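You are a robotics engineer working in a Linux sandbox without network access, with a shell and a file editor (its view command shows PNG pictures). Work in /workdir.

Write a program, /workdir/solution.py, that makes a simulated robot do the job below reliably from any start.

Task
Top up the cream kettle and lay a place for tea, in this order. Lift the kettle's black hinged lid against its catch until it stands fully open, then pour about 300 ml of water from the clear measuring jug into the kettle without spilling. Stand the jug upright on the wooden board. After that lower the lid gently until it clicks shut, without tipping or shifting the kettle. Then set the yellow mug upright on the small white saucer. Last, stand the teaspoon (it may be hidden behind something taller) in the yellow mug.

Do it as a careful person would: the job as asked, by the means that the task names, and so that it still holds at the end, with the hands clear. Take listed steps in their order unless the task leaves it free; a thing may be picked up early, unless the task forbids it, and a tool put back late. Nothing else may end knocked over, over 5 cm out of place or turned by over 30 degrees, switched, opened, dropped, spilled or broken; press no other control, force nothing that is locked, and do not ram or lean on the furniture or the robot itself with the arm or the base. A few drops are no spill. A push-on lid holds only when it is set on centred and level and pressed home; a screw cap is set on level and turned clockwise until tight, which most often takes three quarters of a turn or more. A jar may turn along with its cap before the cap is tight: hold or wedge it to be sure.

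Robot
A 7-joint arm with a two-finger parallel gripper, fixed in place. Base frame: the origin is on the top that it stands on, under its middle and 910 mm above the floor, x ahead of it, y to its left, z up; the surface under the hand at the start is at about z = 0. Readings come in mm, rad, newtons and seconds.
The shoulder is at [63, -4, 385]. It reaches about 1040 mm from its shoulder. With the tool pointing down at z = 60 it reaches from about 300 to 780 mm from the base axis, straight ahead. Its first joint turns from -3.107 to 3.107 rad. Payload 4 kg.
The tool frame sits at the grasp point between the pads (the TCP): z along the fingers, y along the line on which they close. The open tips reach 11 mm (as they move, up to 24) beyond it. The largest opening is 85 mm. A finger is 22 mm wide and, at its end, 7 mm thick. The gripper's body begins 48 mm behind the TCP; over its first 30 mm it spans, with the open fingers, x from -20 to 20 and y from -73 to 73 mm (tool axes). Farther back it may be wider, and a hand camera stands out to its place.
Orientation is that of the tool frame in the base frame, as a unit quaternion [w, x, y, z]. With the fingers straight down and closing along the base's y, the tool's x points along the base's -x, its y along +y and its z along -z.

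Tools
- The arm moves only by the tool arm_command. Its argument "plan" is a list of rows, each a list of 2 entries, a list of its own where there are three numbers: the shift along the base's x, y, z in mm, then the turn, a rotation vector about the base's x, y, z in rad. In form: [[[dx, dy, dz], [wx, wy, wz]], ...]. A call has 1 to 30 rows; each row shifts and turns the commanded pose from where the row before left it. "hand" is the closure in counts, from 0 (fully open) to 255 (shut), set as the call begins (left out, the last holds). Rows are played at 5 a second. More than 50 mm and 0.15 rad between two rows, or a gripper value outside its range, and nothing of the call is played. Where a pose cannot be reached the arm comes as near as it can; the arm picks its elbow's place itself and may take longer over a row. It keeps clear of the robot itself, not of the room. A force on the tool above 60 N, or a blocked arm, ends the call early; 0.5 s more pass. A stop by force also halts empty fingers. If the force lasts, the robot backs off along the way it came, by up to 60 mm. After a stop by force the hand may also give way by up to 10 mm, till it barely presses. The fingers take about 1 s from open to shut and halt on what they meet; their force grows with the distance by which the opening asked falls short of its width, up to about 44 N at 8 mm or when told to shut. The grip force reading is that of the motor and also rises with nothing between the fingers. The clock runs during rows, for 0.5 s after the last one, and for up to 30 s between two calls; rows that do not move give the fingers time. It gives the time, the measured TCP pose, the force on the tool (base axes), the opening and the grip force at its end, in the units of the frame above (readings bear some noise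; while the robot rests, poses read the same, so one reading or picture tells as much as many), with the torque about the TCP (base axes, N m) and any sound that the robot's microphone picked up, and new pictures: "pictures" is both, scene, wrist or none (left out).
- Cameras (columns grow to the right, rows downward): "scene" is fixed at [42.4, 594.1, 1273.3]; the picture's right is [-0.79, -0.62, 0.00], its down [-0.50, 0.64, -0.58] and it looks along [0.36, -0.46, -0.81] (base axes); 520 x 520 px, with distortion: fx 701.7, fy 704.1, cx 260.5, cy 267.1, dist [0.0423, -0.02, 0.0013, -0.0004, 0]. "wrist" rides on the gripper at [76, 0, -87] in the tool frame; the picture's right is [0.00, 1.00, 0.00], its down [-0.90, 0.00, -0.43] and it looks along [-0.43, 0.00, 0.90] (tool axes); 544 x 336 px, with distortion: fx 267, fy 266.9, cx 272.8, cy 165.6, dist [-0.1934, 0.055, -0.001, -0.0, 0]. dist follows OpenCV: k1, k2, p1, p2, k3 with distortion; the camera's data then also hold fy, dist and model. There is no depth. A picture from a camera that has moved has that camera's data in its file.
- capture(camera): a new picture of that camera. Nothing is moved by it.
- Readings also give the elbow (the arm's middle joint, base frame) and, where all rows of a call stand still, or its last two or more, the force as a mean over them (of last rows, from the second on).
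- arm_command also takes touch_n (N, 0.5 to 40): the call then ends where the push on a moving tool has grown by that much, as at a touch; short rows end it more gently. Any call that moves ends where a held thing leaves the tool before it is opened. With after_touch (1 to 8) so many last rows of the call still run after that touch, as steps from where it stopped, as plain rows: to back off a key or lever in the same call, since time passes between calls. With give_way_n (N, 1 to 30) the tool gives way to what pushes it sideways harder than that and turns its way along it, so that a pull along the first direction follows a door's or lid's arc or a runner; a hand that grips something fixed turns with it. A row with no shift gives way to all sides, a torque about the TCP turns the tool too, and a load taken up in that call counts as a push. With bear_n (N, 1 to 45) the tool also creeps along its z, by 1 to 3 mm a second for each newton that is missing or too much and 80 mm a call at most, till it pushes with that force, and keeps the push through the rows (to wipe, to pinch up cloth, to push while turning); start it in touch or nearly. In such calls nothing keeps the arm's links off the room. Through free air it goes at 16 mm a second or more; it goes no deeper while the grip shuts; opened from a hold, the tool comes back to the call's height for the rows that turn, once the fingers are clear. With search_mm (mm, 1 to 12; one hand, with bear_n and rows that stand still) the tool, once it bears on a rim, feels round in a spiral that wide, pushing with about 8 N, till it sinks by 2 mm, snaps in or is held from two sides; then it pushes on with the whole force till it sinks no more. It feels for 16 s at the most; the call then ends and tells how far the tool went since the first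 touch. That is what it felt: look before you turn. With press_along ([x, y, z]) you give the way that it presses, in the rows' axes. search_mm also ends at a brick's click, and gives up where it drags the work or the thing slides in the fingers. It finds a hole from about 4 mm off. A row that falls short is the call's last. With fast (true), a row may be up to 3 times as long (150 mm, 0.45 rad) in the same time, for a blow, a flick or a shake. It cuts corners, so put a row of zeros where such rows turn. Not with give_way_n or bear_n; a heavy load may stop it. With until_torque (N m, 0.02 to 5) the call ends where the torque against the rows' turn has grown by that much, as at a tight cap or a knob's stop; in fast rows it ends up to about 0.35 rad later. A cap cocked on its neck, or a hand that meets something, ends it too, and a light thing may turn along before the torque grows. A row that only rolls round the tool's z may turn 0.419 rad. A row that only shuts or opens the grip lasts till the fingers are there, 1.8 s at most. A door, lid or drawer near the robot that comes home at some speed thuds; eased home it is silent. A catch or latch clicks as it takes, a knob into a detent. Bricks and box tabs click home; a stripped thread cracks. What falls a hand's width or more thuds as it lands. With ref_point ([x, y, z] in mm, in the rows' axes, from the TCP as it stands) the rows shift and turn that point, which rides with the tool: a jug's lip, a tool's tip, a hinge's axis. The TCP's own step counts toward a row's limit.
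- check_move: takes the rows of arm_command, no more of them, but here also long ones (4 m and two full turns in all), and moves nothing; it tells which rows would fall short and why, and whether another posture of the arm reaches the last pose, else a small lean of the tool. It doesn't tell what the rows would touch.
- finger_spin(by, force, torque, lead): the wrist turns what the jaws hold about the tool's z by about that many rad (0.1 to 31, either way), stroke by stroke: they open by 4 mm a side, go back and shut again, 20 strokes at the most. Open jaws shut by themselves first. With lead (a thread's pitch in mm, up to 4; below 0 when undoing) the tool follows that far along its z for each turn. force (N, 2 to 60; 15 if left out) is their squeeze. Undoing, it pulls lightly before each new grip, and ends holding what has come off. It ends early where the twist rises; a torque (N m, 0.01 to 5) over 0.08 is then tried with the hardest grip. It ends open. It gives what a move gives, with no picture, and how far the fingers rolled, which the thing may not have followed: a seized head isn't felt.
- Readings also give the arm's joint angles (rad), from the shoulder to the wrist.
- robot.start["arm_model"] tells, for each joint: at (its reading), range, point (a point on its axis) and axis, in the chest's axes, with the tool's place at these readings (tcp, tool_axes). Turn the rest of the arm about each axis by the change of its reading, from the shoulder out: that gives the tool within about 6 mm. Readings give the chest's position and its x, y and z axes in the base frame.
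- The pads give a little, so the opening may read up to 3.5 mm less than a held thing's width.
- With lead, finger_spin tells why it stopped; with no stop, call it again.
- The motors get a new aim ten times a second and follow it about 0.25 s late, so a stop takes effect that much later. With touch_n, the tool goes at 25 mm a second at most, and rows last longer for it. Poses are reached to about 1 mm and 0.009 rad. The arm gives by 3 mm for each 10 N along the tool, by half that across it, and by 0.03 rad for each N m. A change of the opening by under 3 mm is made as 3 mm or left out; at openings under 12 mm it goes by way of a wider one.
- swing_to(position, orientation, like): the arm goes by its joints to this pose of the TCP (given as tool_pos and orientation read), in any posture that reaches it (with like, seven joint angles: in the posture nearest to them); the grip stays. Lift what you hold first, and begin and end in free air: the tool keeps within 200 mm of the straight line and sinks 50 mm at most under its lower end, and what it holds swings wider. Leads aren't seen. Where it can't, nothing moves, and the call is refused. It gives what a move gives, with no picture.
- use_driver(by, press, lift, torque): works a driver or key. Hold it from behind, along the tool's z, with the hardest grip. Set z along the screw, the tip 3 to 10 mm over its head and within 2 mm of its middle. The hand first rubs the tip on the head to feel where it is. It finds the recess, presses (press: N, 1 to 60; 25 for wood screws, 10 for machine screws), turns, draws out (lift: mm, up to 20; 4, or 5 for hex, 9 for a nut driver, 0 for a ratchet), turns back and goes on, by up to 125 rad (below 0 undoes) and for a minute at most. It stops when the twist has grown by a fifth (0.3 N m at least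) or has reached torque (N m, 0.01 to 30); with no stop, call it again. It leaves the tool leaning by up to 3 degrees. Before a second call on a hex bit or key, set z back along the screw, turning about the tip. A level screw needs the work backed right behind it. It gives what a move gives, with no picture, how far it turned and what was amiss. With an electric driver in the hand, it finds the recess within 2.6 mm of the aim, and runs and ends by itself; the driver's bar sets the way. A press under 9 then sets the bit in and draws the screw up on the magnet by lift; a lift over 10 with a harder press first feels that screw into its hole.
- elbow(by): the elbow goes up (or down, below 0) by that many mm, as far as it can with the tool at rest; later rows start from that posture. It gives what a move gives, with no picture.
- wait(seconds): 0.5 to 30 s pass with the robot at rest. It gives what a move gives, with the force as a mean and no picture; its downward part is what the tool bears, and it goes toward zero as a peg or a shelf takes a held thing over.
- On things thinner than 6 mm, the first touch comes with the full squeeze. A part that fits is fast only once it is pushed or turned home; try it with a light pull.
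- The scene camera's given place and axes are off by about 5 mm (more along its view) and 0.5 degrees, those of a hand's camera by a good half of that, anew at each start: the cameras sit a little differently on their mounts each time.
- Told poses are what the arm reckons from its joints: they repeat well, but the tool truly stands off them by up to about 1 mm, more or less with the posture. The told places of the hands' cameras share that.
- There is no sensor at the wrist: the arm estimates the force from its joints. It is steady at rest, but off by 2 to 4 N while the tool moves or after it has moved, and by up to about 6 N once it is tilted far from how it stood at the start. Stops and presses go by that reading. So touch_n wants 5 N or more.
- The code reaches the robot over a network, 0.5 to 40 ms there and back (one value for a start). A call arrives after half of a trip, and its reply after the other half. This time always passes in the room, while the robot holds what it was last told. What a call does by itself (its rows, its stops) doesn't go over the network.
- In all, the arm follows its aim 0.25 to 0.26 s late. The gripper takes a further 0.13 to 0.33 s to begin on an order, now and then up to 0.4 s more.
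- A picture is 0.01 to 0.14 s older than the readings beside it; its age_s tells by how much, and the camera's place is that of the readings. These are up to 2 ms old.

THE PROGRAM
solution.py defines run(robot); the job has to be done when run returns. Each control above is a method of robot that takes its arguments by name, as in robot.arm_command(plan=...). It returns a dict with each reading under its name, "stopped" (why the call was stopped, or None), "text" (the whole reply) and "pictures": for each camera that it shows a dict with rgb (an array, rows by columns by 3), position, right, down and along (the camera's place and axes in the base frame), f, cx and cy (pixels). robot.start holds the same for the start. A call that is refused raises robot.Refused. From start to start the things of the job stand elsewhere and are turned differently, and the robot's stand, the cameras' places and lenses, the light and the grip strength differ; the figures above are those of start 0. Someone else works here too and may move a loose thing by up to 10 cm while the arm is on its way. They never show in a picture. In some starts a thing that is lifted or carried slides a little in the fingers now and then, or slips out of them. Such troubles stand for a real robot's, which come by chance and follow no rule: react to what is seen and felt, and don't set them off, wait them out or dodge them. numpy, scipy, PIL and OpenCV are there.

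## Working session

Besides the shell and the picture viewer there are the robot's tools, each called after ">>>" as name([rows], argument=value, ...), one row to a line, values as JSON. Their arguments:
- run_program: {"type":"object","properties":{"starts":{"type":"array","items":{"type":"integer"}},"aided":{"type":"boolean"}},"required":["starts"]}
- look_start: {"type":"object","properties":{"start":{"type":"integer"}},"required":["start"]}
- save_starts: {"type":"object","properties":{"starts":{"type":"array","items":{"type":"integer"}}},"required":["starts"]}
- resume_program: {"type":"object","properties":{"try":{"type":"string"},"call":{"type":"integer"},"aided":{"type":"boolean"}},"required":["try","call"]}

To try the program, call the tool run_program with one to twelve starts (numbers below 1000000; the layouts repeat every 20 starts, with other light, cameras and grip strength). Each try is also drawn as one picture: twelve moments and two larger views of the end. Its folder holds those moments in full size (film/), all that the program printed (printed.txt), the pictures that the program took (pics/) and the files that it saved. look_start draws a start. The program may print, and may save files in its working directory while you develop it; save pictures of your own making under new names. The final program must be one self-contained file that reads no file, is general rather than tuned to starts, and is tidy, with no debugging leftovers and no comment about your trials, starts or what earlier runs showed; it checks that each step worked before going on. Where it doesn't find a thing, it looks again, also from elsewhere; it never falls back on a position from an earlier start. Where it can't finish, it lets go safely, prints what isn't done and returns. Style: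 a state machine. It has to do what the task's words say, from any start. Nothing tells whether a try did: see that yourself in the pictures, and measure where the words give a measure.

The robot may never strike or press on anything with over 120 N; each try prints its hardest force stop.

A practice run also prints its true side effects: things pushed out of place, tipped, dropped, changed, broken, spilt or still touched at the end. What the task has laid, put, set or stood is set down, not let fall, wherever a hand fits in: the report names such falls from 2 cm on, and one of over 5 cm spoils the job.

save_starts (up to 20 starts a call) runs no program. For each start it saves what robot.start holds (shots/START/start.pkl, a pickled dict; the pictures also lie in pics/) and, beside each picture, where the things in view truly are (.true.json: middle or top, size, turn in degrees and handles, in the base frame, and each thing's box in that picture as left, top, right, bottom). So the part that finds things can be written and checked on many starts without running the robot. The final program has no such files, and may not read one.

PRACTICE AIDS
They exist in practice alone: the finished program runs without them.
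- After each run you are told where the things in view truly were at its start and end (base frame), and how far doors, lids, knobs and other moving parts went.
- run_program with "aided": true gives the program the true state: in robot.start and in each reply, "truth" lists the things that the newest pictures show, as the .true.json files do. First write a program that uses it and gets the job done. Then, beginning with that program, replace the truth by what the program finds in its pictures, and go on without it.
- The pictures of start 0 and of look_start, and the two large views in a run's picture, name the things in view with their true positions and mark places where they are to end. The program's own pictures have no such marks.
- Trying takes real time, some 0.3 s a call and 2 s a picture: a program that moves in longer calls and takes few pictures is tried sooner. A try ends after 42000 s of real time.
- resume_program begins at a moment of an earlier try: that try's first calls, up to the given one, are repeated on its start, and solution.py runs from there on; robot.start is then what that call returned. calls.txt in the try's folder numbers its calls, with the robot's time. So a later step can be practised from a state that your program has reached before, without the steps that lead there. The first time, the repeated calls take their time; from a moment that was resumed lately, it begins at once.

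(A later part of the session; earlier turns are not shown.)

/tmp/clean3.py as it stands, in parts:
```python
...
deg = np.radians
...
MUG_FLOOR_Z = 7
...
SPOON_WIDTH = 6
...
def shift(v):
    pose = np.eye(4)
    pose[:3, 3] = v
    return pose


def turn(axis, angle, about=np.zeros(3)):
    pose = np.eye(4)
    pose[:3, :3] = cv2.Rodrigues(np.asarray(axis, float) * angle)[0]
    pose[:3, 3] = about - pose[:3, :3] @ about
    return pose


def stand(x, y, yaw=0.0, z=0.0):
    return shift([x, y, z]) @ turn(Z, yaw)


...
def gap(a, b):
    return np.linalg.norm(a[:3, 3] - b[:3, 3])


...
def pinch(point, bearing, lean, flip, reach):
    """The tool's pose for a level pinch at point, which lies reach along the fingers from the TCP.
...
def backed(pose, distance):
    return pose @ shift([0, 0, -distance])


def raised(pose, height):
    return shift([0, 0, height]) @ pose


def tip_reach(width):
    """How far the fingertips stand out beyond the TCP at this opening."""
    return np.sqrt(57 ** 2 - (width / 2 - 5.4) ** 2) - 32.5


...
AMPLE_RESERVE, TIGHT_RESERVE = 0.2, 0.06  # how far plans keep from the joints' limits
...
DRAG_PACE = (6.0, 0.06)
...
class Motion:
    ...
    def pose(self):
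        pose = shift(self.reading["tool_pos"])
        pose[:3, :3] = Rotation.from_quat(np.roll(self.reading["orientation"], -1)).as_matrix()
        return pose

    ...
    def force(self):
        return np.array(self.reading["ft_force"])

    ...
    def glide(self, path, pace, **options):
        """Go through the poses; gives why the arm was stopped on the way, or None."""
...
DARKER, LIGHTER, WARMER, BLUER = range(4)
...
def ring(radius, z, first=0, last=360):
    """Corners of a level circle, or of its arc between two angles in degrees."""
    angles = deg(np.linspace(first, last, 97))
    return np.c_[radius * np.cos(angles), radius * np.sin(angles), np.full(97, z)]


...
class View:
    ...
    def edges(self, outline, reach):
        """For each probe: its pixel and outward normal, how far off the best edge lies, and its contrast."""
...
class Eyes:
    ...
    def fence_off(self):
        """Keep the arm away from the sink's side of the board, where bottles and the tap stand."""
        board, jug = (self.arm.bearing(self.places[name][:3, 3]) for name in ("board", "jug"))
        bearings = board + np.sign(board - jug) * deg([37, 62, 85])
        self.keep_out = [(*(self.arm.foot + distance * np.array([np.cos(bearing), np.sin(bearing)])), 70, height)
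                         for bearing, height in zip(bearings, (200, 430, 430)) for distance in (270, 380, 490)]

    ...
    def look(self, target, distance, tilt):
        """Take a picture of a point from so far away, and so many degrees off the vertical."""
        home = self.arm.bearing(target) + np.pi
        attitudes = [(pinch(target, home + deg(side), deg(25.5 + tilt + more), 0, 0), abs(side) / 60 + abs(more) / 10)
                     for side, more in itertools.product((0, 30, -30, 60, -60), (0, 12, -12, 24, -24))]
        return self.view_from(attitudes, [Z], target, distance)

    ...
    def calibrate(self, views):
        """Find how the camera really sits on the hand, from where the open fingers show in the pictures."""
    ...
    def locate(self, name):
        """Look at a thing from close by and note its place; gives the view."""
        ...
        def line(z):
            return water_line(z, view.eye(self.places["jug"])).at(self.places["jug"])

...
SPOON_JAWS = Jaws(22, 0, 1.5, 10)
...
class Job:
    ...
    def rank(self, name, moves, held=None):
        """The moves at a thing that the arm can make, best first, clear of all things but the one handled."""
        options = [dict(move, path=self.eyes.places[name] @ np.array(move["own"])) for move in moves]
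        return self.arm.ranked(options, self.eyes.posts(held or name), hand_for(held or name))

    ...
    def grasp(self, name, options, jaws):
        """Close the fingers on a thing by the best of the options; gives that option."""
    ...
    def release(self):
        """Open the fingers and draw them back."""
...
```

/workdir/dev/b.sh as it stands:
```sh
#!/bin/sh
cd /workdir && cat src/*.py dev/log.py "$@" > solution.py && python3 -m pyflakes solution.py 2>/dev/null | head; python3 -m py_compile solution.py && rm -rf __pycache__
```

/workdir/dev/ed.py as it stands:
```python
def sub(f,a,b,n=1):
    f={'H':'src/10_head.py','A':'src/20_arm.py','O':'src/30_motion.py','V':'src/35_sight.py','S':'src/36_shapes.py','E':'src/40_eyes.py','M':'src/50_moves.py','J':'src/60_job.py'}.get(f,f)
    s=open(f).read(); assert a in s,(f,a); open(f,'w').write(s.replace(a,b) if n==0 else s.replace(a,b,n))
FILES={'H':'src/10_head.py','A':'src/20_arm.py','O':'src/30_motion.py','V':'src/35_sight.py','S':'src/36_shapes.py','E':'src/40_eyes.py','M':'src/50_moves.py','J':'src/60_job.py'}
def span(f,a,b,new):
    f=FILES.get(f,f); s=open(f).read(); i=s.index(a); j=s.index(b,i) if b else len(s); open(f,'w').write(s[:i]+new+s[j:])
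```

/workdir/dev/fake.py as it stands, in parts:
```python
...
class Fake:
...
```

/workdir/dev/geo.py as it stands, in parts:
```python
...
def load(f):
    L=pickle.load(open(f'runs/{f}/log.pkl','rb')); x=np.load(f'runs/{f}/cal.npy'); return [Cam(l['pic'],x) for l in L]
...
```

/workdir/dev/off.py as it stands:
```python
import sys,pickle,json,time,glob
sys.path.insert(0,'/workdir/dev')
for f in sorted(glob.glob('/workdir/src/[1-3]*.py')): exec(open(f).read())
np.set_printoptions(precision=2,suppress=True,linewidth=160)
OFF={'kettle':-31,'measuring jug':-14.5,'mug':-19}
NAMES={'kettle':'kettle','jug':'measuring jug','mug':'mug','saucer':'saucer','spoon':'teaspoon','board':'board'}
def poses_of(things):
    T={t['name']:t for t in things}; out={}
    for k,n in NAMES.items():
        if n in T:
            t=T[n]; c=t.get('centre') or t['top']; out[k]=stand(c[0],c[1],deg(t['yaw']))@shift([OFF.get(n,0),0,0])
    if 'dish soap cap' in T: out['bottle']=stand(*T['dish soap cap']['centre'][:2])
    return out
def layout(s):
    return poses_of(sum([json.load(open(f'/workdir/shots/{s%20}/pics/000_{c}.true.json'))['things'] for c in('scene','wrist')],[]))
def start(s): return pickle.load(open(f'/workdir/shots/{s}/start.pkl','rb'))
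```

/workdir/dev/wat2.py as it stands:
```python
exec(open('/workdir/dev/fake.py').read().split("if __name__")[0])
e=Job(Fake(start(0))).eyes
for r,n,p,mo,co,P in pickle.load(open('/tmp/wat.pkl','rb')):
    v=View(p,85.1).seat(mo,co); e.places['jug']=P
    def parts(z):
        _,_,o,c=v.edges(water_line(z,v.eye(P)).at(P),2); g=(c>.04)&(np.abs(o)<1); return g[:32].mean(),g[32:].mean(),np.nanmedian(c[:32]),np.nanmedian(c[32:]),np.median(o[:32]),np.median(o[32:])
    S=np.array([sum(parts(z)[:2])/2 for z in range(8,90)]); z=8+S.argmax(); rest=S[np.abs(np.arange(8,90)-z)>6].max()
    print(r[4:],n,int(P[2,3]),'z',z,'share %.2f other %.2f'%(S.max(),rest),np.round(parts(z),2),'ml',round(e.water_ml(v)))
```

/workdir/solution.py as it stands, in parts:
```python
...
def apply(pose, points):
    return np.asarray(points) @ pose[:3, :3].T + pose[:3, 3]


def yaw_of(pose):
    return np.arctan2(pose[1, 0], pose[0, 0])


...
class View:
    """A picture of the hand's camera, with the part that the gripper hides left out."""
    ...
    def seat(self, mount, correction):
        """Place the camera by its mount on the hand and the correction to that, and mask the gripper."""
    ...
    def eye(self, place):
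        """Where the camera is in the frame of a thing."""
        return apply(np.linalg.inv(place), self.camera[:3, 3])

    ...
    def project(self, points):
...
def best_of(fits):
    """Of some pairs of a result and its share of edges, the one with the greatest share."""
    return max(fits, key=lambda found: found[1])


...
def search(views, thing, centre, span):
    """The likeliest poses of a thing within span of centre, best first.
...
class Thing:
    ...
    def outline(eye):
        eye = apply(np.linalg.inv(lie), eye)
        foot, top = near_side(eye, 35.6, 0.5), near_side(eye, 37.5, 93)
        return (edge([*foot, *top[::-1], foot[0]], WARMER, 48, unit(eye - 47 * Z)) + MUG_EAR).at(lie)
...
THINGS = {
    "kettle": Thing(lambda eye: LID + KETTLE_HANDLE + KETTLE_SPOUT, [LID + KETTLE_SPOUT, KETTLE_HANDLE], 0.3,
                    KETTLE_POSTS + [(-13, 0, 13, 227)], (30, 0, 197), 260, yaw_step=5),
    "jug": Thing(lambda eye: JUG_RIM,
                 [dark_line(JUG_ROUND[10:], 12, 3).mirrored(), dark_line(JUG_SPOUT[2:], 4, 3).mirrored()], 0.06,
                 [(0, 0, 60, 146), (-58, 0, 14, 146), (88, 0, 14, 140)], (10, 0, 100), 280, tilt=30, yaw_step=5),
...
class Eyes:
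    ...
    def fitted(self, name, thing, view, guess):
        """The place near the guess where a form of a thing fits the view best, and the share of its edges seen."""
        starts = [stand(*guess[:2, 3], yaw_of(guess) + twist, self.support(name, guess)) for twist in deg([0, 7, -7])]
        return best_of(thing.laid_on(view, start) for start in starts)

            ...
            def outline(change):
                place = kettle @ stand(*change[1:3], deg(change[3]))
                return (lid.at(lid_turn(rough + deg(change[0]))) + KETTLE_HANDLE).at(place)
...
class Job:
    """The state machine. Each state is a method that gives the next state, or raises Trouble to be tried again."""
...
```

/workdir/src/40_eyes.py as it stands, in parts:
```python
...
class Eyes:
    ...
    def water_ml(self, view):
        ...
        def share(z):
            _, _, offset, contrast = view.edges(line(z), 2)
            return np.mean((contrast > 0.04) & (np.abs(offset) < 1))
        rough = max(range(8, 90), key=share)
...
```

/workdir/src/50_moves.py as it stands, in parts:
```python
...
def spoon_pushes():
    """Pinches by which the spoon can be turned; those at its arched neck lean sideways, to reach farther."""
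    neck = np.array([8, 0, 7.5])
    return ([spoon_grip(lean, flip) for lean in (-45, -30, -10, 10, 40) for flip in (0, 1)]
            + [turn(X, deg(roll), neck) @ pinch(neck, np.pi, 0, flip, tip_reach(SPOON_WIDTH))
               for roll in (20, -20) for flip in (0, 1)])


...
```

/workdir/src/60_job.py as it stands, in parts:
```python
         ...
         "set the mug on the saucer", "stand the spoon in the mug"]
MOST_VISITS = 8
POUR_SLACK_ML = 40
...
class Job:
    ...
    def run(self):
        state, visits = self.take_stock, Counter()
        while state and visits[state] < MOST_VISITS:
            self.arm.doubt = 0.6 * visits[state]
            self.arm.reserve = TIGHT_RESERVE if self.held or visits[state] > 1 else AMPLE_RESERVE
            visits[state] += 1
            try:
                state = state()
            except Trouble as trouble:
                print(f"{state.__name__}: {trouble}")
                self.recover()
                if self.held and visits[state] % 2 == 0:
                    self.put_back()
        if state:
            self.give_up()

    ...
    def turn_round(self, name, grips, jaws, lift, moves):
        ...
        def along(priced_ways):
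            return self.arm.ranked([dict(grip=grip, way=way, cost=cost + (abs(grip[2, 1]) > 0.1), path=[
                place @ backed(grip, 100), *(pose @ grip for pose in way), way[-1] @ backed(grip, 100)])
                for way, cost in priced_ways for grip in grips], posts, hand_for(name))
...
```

View /workdir/view/a.png

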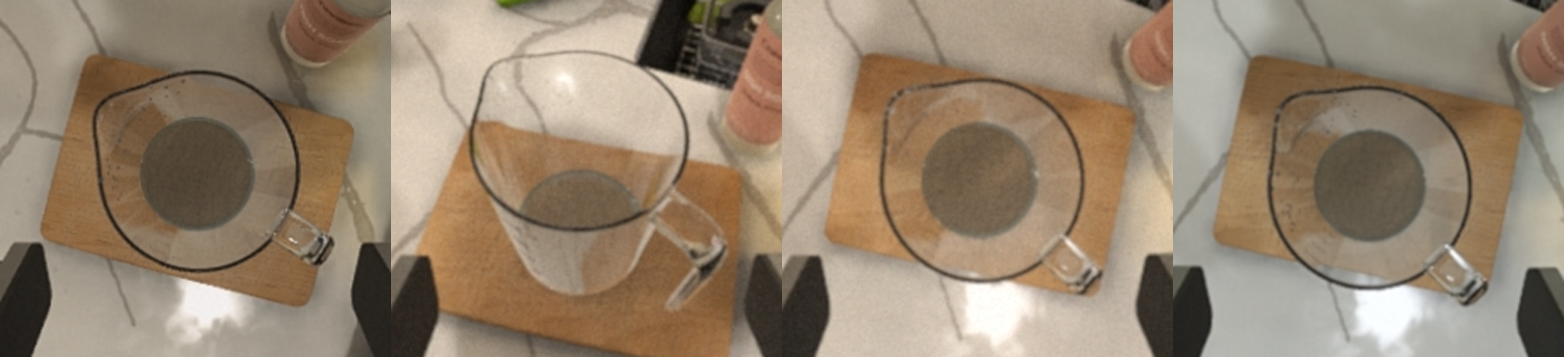

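```bash
cd /workdir; export OMP_NUM_THREADS=1 OPENBLAS_NUM_THREADS=1; rm -rf /tmp/src_bak7; cp -r src /tmp/src_bak7; python3 dev/wat2.py 2>&1 | grep -v Warn | awk '{print $1,$2,$NF}' > /tmp/w_old; python3 - <<'E'
exec(open('dev/ed.py').read())
sub('E','''            _, _, offset, contrast = view.edges(line(z), 2)
            return np.mean((contrast > 0.04) & (np.abs(offset) < 1))''','''            _, _, offset, contrast = view.edges(line(z), 2)
            return np.mean((contrast > np.where(line(z).shades == BLUER, 0.02, 0.04)) & (np.abs(offset) < 1))''')
E
python3 dev/wat2.py 2>&1 | grep -v Warn | awk '{print $NF}' | paste /tmp/w_old - | awk '{d=$4-$3; if (d>3||d<-3) print}'
cat > dev/x8.py <<'E'
def SETUP(job, robot):
    e, m = job.eyes, job.motion
    def P(x, y, yaw, z=0): return stand(x, y, deg(yaw), z)
    e.places = dict(kettle=P(660, 21, 90), jug=P(416.7, 161, -151), mug=P(843, -189, 74, 6), saucer=P(842, -187, 98), spoon=P(753, 296, 141), board=P(420, -64, 179))
    e.fence_off(); job.jug_home = e.places['jug']; e.places['jug'] = P(417, -60, 177, 14); job.done = 5
    def first():
        job.jaws = SPOON_JAWS; job.release(); job.arm.reserve = TIGHT_RESERVE
        e.calibrate([e.look(np.array([740., 280, 0]) + d, 330, 0) for d in ([0, 0, 0], [-60, 0, 0], [0, -60, 0])])
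        for roll, x, z, flips in TRIALS:
            try:
                e.locate('spoon'); neck = np.array([x, 0, z])
                grips = [turn(X, deg(r), neck) @ pinch(neck, np.pi, 0, f, tip_reach(SPOON_WIDTH)) for r in (roll, -roll) for f in flips]
                moves = [dict(grip=g, own=[backed(g, 100), g, raised(g, 30)]) for g in grips]
                o = job.grasp('spoon', job.rank('spoon', moves), SPOON_JAWS)
                want = (e.places['spoon'] @ o['grip'])[2, 3]; p = m.pose
                print((roll, x, z, flips), 'w', m.width, 'rise %.1f' % (p[2, 3] - want), 'Fz', job.free_force[2], m.force[2], end=' ')
                print(m.glide([raised(p, 25), shift([-50, -20, 25]) @ p, raised(p, 25), p], DRAG_PACE), m.width)
            except Trouble as t:
                print((roll, x, z, flips), t, m.width, m.pose[2, 3].round(1), m.force[2])
            job.release()
        return None
    job.take_stock = first
TRIALS = [(15, 8, 5, (0,)), (20, 8, 5, (0,)), (15, 8, 5, (1,)), (20, 8, 5, (1,)), (20, 2, 4.5, (0, 1)), (15, 2, 4.5, (0, 1))]
E
sed -n '/^_init = /,$p' dev/x7.py >> dev/x8.py; sh dev/b.sh dev/x8.py
```

```text
start86 135 73	80
start115 090 0	417
```

>>> resume_program(try="031_start109", call=209)

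```text
start 109: the program ran to its end; ended at 670 s after 109 calls; force stops 0; side effects: none; picture: runs/034_start109/film.png
truly, at the start (base frame, mm): kettle lid middle [659.0, 23.0, 199.0], turned to -0.0 degrees (shut 0.0, open 82.0); measuring jug middle [404.0, 154.0, 73.0], turned -151.0 degrees; kettle middle [660.0, 51.0, 98.0], turned 90.0 degrees; board top [420.0, -64.0, 14.0], turned 179.0 degrees; mug middle [672.0, -148.0, 48.0], turned 123.0 degrees; saucer top [842.0, -187.0, 6.0], turned 98.0 degrees; teaspoon middle [753.0, 296.0, 7.0], turned 141.0 degrees; dish soap cap middle [243.0, -224.0, 183.0], turned -110.0 degrees; dish soap bottle middle [243.0, -224.0, 95.0], turned -110.0 degrees; tap spout middle [2.0, -312.0, 310.0], turned to 0.0 degrees (shut 0.0, open -55.0)
truly, at the end (base frame, mm): kettle lid middle [659.0, 24.0, 199.0], turned to -0.0 degrees (shut 0.0, open 82.0); measuring jug middle [403.0, -59.0, 87.0], turned 177.0 degrees; kettle middle [660.0, 52.0, 98.0], turned 90.0 degrees; mug middle [848.0, -171.0, 54.0], turned 74.0 degrees; teaspoon middle [754.0, 284.0, 7.0], turned -180.0 degrees; kettle switch middle [756.0, 76.0, 22.0], turned to 0.0 degrees (shut 0.0, open 14.0); kettle base cord middle [956.0, 196.0, 6.0]; kettle plug middle [1020.0, 267.0, 58.0], turned 0.0 degrees; kettle base middle [912.0, 20.0, 12.0], turned 0.0 degrees
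truly, parts that move: kettle lid turns from 0 (shut) to 82 (open) degrees: -0 at the start, -0 to -0 on the way, -0 at the end; tap spout turns from 0 (shut) to -55 (open) degrees: 0 at the start, 0 to 0 on the way, 0 at the end; kettle switch turns from 0 (shut) to 14 (open) degrees: 0 at the start, 0 to 0 on the way, 0 at the end
(15, 8, 5, (0,)) w 3.2 rise 0.3 Fz 1.5 2.1 None 3.2
(20, 8, 5, (0,)) w 2.8 rise -0.5 Fz 2.0 0.9 None 2.8
(15, 8, 5, (1,)) w 6.0 rise 0.2 Fz 0.6 0.8 None 6.0
(20, 8, 5, (1,)) w 6.4 rise -0.3 Fz 2.4 1.6 None 6.4
(20, 2, 4.5, (0, 1)) w 6.4 rise 0.3 Fz 2.7 1.5 None 6.4
(15, 2, 4.5, (0, 1)) w 6.4 rise 0.7 Fz 2.5 3.5 None 6.4
glance [('sp', 0.62), ('sp', 0.71), ('sp', 0.73), ('sp', 0.88), ('sp', 0.86), ('sp', 0.8)]
done 5 t 670.1 ml [] lid []
```

```bash
cd /workdir; export OMP_NUM_THREADS=1 OPENBLAS_NUM_THREADS=1; sed -i 's/^TRIALS = .*/TRIALS = [(20, 2, 4.5, (0,)), (20, 2, 4.5, (0,)), (15, 0, 4, (0,)), (15, 0, 4, (0,)), (20, 2, 4.5, (1,))]/' dev/x8.py; sed -i "s/end=' ')/round(np.degrees(yaw_of(e.places['spoon']))), end=' ')/" dev/x8.py; sh dev/b.sh dev/x8.py
```

```text
(no output)
```

>>> resume_program(try="031_start109", call=209)

```text
start 109: the program ran to its end; ended at 669 s after 98 calls; force stops 0; side effects: none; picture: runs/035_start109/film.png
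truly, at the start (base frame, mm): kettle lid middle [659.0, 23.0, 199.0], turned to -0.0 degrees (shut 0.0, open 82.0); measuring jug middle [404.0, 154.0, 73.0], turned -151.0 degrees; kettle middle [660.0, 51.0, 98.0], turned 90.0 degrees; board top [420.0, -64.0, 14.0], turned 179.0 degrees; mug middle [672.0, -148.0, 48.0], turned 123.0 degrees; saucer top [842.0, -187.0, 6.0], turned 98.0 degrees; teaspoon middle [753.0, 296.0, 7.0], turned 141.0 degrees; dish soap cap middle [243.0, -224.0, 183.0], turned -110.0 degrees; dish soap bottle middle [243.0, -224.0, 95.0], turned -110.0 degrees; tap spout middle [2.0, -312.0, 310.0], turned to 0.0 degrees (shut 0.0, open -55.0)
truly, at the end (base frame, mm): kettle lid middle [659.0, 24.0, 199.0], turned to -0.0 degrees (shut 0.0, open 82.0); measuring jug middle [403.0, -59.0, 87.0], turned 177.0 degrees; kettle middle [660.0, 52.0, 98.0], turned 90.0 degrees; mug middle [848.0, -171.0, 54.0], turned 74.0 degrees; teaspoon middle [758.0, 293.0, 7.0], turned 171.0 degrees; kettle switch middle [756.0, 76.0, 22.0], turned to 0.0 degrees (shut 0.0, open 14.0); kettle base cord middle [956.0, 196.0, 6.0]; kettle plug middle [1020.0, 267.0, 58.0], turned 0.0 degrees; kettle base middle [912.0, 20.0, 12.0], turned 0.0 degrees
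truly, parts that move: kettle lid turns from 0 (shut) to 82 (open) degrees: -0 at the start, -0 to -0 on the way, -0 at the end; tap spout turns from 0 (shut) to -55 (open) degrees: 0 at the start, 0 to 0 on the way, 0 at the end; kettle switch turns from 0 (shut) to 14 (open) degrees: 0 at the start, 0 to 0 on the way, 0 at the end
(20, 2, 4.5, (0,)) w 3.2 rise 0.3 Fz 2.4 2.2 150 None 3.2
(20, 2, 4.5, (0,)) w 6.4 rise 0.3 Fz 2.5 2.2 169 None 6.4
(15, 0, 4, (0,)) w 6.8 rise 1.1 Fz 0.5 0.9 171 None 6.8
(15, 0, 4, (0,)) w 6.4 rise 0.3 Fz 0.8 0.2 171 None 6.4
(20, 2, 4.5, (1,)) w 6.4 rise 0.4 Fz 1.9 2.0 172 None 6.4
glance [('sp', 0.63), ('sp', 0.77), ('sp', 0.9), ('sp', 0.87), ('sp', 0.82)]
done 5 t 669.2 ml [] lid []
```

```bash
cd /workdir; export OMP_NUM_THREADS=1 OPENBLAS_NUM_THREADS=1; cat src/*.py > solution.py; diff -r src /tmp/src_bak7; cat > /tmp/y109.py <<'E'
exec(open('/workdir/dev/fake.py').read().split("if __name__")[0])
import json
from PIL import Image
def pic(f):
    p=json.load(open(f[:-3]+'json')); p['rgb']=np.array(Image.open(f).convert('RGB')); return p
d='runs/031_start109'; F=sorted(glob.glob(d+'/pics/*_wrist.png')); e=Job(Fake(start(9))).eyes; T=layout(9)
e.calibrate([View(pic(f),85.1).seat(e.mount,np.eye(4)) for f in F[:6]]); ims=[]
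for n in ('162','200','206','220','224','239','256'):
    v=View(pic(f'{d}/pics/{n}_wrist.png'),85.1).seat(e.mount,e.correction); th=THINGS['spoon']
    P,s=best_of(e.fitted('spoon',th,v,g) for g in [T['spoon']]+search([v],th,T['spoon'][:3,3],60)); print(n,P[:3,3].round(1),round(float(np.degrees(yaw_of(P))),1),round(s,2))
    if n in ('162','200','206'):
        im=cv2.resize(v.picture['rgb'][...,::-1].copy(),None,fx=3,fy=3,interpolation=cv2.INTER_CUBIC)
        for Q,c in ((T['spoon'],(0,255,0)),(P,(0,0,255))):
            for u in v.project(apply(Q,th.outline(v.eye(Q)).probes[:,0])): cv2.circle(im,tuple((3*u+1).astype(int).tolist()),1,c,-1)
        x,y=np.clip((3*v.project(P[:3,3])).astype(int),260,[1632-260,1008-260]); ims.append(im[y-260:y+260,x-260:x+260])
cv2.imwrite('view/a.png',np.hstack(ims))
E
python3 /tmp/y109.py
```

```text
diff -r src/40_eyes.py /tmp/src_bak7/40_eyes.py
207c207
<             return np.mean((contrast > np.where(line(z).shades == BLUER, 0.02, 0.04)) & (np.abs(offset) < 1))
---
>             return np.mean((contrast > 0.04) & (np.abs(offset) < 1))
162 [752.5 294.4   0. ] 141.4 0.77
200 [752.4 294.7   0. ] 140.8 0.98
206 [751.9 295.    0. ] 142.3 0.79
220 [755.9 301.2   0. ] 144.3 0.85
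224 [756.2 300.7   0. ] 145.0 0.63
239 [759.1 304.9   0. ] 151.0 0.79
256 [760.2 308.3   0. ] 156.3 0.83
```

View /workdir/view/a.png

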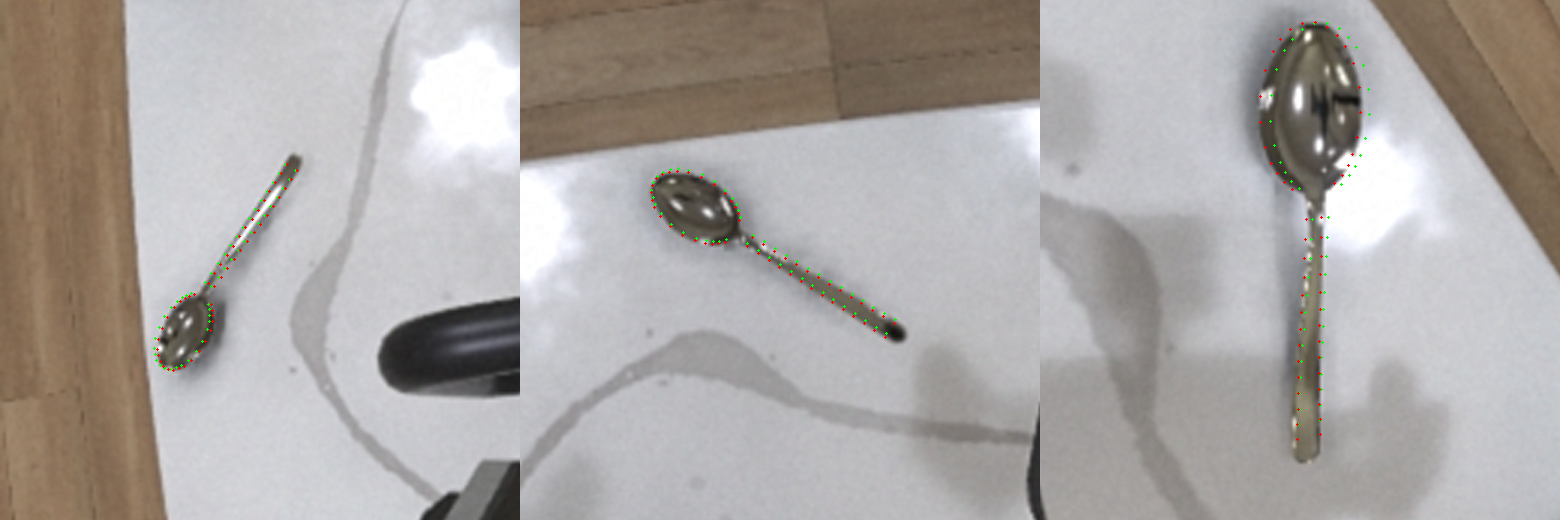

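```bash
cd /workdir; export OMP_NUM_THREADS=1 OPENBLAS_NUM_THREADS=1; python3 - <<'E'
exec(open('dev/ed.py').read())
sub('M','neck = np.array([8, 0, 7.5])','neck = np.array([2, 0, 4.5])')
sub('J','cost=cost + (abs(grip[2, 1]) > 0.1), path=[','cost=cost + 2 * (abs(grip[2, 1]) > 0.1), path=[')
sub('J','MOST_VISITS = 8','MOST_VISITS = 12')
sub('J','self.arm.doubt = 0.6 * visits[state]','self.arm.doubt = 0.6 * min(visits[state], 6)')
E
sed -n 100,140p src/36_shapes.py
cat > dev/shares.py <<'E'
# margins of the vision thresholds on the pictures of clean runs
exec(open('/workdir/dev/fake.py').read().split("if __name__")[0])
import json,os
from PIL import Image
def pic(f):
    p=json.load(open(f[:-3]+'json')); p['rgb']=np.array(Image.open(f).convert('RGB')); return p
R={}
for d in sorted(sum((glob.glob(f'runs/{a}_start*') for a in sys.argv[1:]),[])):
    n=int(d.split('start')[1]); F=sorted(glob.glob(d+'/pics/*_wrist.png'))
    if n==89: continue
    e=Job(Fake(start(n%20))).eyes; T=layout(n); T.pop('bottle',None)
    e.calibrate([View(pic(f),85.1).seat(e.mount,np.eye(4)) for f in F[:6]]); e.places=dict(T); seen=set(); on=[]
    goals={**T,'mug2':raised(T['saucer'],6)}
    for f in F[6:]:
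        p=pic(f); al=np.array(p['along']); pos=np.array(p['position'])
        for k,G in goals.items():
            nm=k.rstrip('2'); th=THINGS[nm]; c=apply(G,th.middle)-pos; dist=c@al
            if k=='mug2': c=apply(G,[0,0,th.middle[2]])-pos; dist=c@al
            if np.linalg.norm(c-dist*al)>(25 if k=='mug2' else 14) or not .9*th.distance<dist<1.5*th.distance or (k in seen and k!='mug2'): continue
            v=View(p,85.1).seat(e.mount,e.correction)
            P,s=best_of(e.fitted(nm,th,v,g) for g in [G]+search([v],th,G[:3,3],40))
            if k=='mug2':
                if s>th.sure and gap(P,G)<12: on.append((v,P,s))
            else: seen.add(k); R.setdefault(k,[]).append((round(float(s),2),n))
    for tag,(v,P,s) in (('empty',on[0]),('spoon in',on[-1])):
        def sampled(field,radii,z): return ndimage.map_coordinates(field,np.moveaxis(v.project(apply(P,[ring(r,z) for r in radii])),-1,0)[::-1],order=1)
        rim=sampled(v.fields[LIGHTER],np.arange(35,39,.5),95).max(0); fl=sampled(ndimage.gaussian_gradient_magnitude(v.fields[LIGHTER],.8),np.arange(3,27,1.5),MUG_FLOOR_Z)
        R.setdefault(tag,[]).append((round(float((ndimage.median_filter(rim,17,mode='wrap')-rim).max()+np.percentile(fl,95)),2),n)); R.setdefault('mug '+tag,[]).append((round(float(s),2),n))
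for k,L in R.items(): print(k,len(L),'sure',THINGS[k].sure if k in THINGS else '','low',sorted(L)[:4],'high',sorted(L)[-2:])
E
python3 dev/shares.py 026 031 2>&1 | grep -v Warn
```

```text
    return (edge(ring(37.5, 95, bearing - 100, bearing + 100), BLUER, 32)
            + edge([top[0], *foot, top[-1]], WARMER, 40, unit(eye))
            + rod([(56, 0, 79), (65, 0, 76), (72, 0, 65), (72, 0, 50)], WARMER, 5, 6.5, Y))


def fallen_mug(side):
    """The mug lying on its wall, with x toward its mouth and its handle on the left (side 1) or on the right (-1)."""
    lie = shift([-47.5, 0, 39]) @ turn(X, side * deg(63)) @ turn(Y, np.pi / 2)

    def outline(eye):
        eye = apply(np.linalg.inv(lie), eye)
        foot, top = near_side(eye, 35.6, 0.5), near_side(eye, 37.5, 93)
        return (edge([*foot, *top[::-1], foot[0]], WARMER, 48, unit(eye - 47 * Z)) + MUG_EAR).at(lie)
    body = edge(level([(47, 37), (-47, 37), (-47, -37), (47, -37), (47, 37)], 45), WARMER, 32)
    return Thing(outline, [body, MUG_EAR.at(lie)], 0.25, [(20, 0, 42, 78), (-20, 0, 42, 78), (5, 50 * side, 24, 26)],
                 (0, 0, 39), 260, sure=0.65, yaw_step=6, lie=lie)


KETTLE_POSTS = [(0, 0, 60, 198), (0, 0, 78, 90), (-62, 0, 18, 197), (85, 0, 12, 190), (105, 0, 12, 190),
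                (128, 0, 12, 170), (55, -97, 22, 30)]

THINGS = {
    "kettle": Thing(lambda eye: LID + KETTLE_HANDLE + KETTLE_SPOUT, [LID + KETTLE_SPOUT, KETTLE_HANDLE], 0.3,
                    KETTLE_POSTS + [(-13, 0, 13, 227)], (30, 0, 197), 260, yaw_step=5),
    "jug": Thing(lambda eye: JUG_RIM,
                 [dark_line(JUG_ROUND[10:], 12, 3).mirrored(), dark_line(JUG_SPOUT[2:], 4, 3).mirrored()], 0.06,
                 [(0, 0, 60, 146), (-58, 0, 14, 146), (88, 0, 14, 140)], (10, 0, 100), 280, tilt=30, yaw_step=5),
    "board": Thing(lambda eye: BOARD_HALF + BOARD_HALF.at(HALF_TURN), [BOARD_HALF, BOARD_HALF.at(HALF_TURN)], 0.2,
                   [(x, y, 36, BOARD_Z) for x in (-100, -50, 0, 50, 100) for y in (-60, 0, 60)],
                   (0, 0, BOARD_Z), 340, sure=0.6, yaw_step=3, period=180),
    "mug": Thing(mug_edges, [edge(ring(34.5, 95), BLUER, 24), edge(ring(42, 75), WARMER, 24), MUG_HANDLE],
                 0.25, [(0, 0, 40, 95), (62, 0, 16, 85)], (10, 0, 70), 260, sure=0.6),
    "saucer": Thing(lambda eye: SAUCER_RIM, [SAUCER_RIM], 0.04, [(0, 0, 75, 19)], (0, 0, 10), 300, period=1),
    "spoon": Thing(lambda eye: sum(SPOON_BOWL, SPOON_HANDLE), [SPOON_HANDLE] + SPOON_BOWL, 0.2,
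                   [(x, 0, 22, 14) for x in (-50, -15, 20, 50)], (0, 0, 5), 310, sure=0.65, yaw_step=4),
}
OPEN_KETTLE = Thing(open_kettle_edges, [KETTLE_OPENING, OPEN_SPOUT], 0.3,
                    KETTLE_POSTS + [(57, y, 14, 304) for y in (-45, -22, 0, 22, 45)] + [(72, 0, 15, 290)],
                    (-10, 0, 197), 330, sure=0.6, yaw_step=5)
FALLEN = {"mug": [fallen_mug(1), fallen_mug(-1)]}

board 23 sure 0.6 low [(0.98, 92), (0.98, 99), (1.0, 80), (1.0, 81)] high [(1.0, 116), (1.0, 118)]
jug 23 sure 0.7 low [(0.81, 102), (0.84, 116), (0.85, 97), (0.88, 118)] high [(1.0, 106), (1.0, 115)]
kettle 23 sure 0.7 low [(0.91, 85), (0.93, 87), (0.94, 90), (0.94, 95)] high [(1.0, 80), (1.0, 104)]
saucer 23 sure 0.7 low [(1.0, 80), (1.0, 81), (1.0, 83), (1.0, 84)] high [(1.0, 116), (1.0, 118)]
mug 23 sure 0.6 low [(0.93, 115), (0.95, 85), (0.95, 88), (0.96, 106)] high [(1.0, 109), (1.0, 118)]
spoon 23 sure 0.65 low [(0.73, 90), (0.79, 102), (0.81, 86), (0.83, 88)] high [(1.0, 95), (1.0, 115)]
empty 23 sure  low [(0.09, 81), (0.1, 86), (0.1, 92), (0.1, 109)] high [(0.15, 118), (0.19, 104)]
mug empty 23 sure  low [(0.93, 80), (0.94, 84), (0.95, 108), (0.96, 85)] high [(1.0, 113), (1.0, 116)]
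spoon in 23 sure  low [(0.4, 83), (0.43, 115), (0.44, 118), (0.45, 116)] high [(0.7, 102), (0.72, 108)]
mug spoon in 23 sure  low [(0.89, 80), (0.89, 85), (0.94, 84), (0.94, 90)] high [(0.99, 81), (1.0, 109)]
```

```bash
cd /workdir; export OMP_NUM_THREADS=1 OPENBLAS_NUM_THREADS=1; cat src/*.py > solution.py; python3 dev/lint.py solution.py v; python3 -m pyflakes solution.py; cp solution.py /tmp/clean4.py; diff /tmp/clean3.py solution.py; python3 dev/edge.py 0 120 > /tmp/edge.out 2>&1; grep -c "done 6" /tmp/edge.out; grep -v "done 6" /tmp/edge.out | cut -c1-220; grep -c FLIP /tmp/edge.out
```

```text
lines 1676 over120 0 over125 0 max 120
1081c1081
<             return np.mean((contrast > 0.04) & (np.abs(offset) < 1))
---
>             return np.mean((contrast > np.where(line(z).shades == BLUER, 0.02, 0.04)) & (np.abs(offset) < 1))
1234c1234
<     neck = np.array([8, 0, 7.5])
---
>     neck = np.array([2, 0, 4.5])
1278c1278
< MOST_VISITS = 8
---
> MOST_VISITS = 12
1299c1299
<             self.arm.doubt = 0.6 * visits[state]
---
>             self.arm.doubt = 0.6 * min(visits[state], 6)
1620c1620
<             return self.arm.ranked([dict(grip=grip, way=way, cost=cost + (abs(grip[2, 1]) > 0.1), path=[
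---
>             return self.arm.ranked([dict(grip=grip, way=way, cost=cost + 2 * (abs(grip[2, 1]) > 0.1), path=[
118
61 done 0 t56 cpu9 sw1 bottle (668,223,-144) free7 out-98 spoon- spoon- spoon- spoon- spoon- spoon- spoon- spoon- spoon- spoon- spoon- {"take_spoon: it is out of the arm's reach": 12, 'Not done: open the lid, pour the wa
76 done 0 t71 cpu8 sw0 bottle (734,237,15) free19 out-97 spoon- spoon- spoon- spoon- spoon- spoon- spoon- spoon- spoon- spoon- spoon- {"take_spoon: it is out of the arm's reach": 12, 'Not done: open the lid, pour the wat
0
python3.13: No module named pyflakes
```

```bash
cd /workdir; export OMP_NUM_THREADS=1 OPENBLAS_NUM_THREADS=1; python3 dev/fake.py 0 20 > /tmp/fake.out 2>&1; grep -c "done 6" /tmp/fake.out; grep -c FLIP /tmp/fake.out
```

```text
20
0
```

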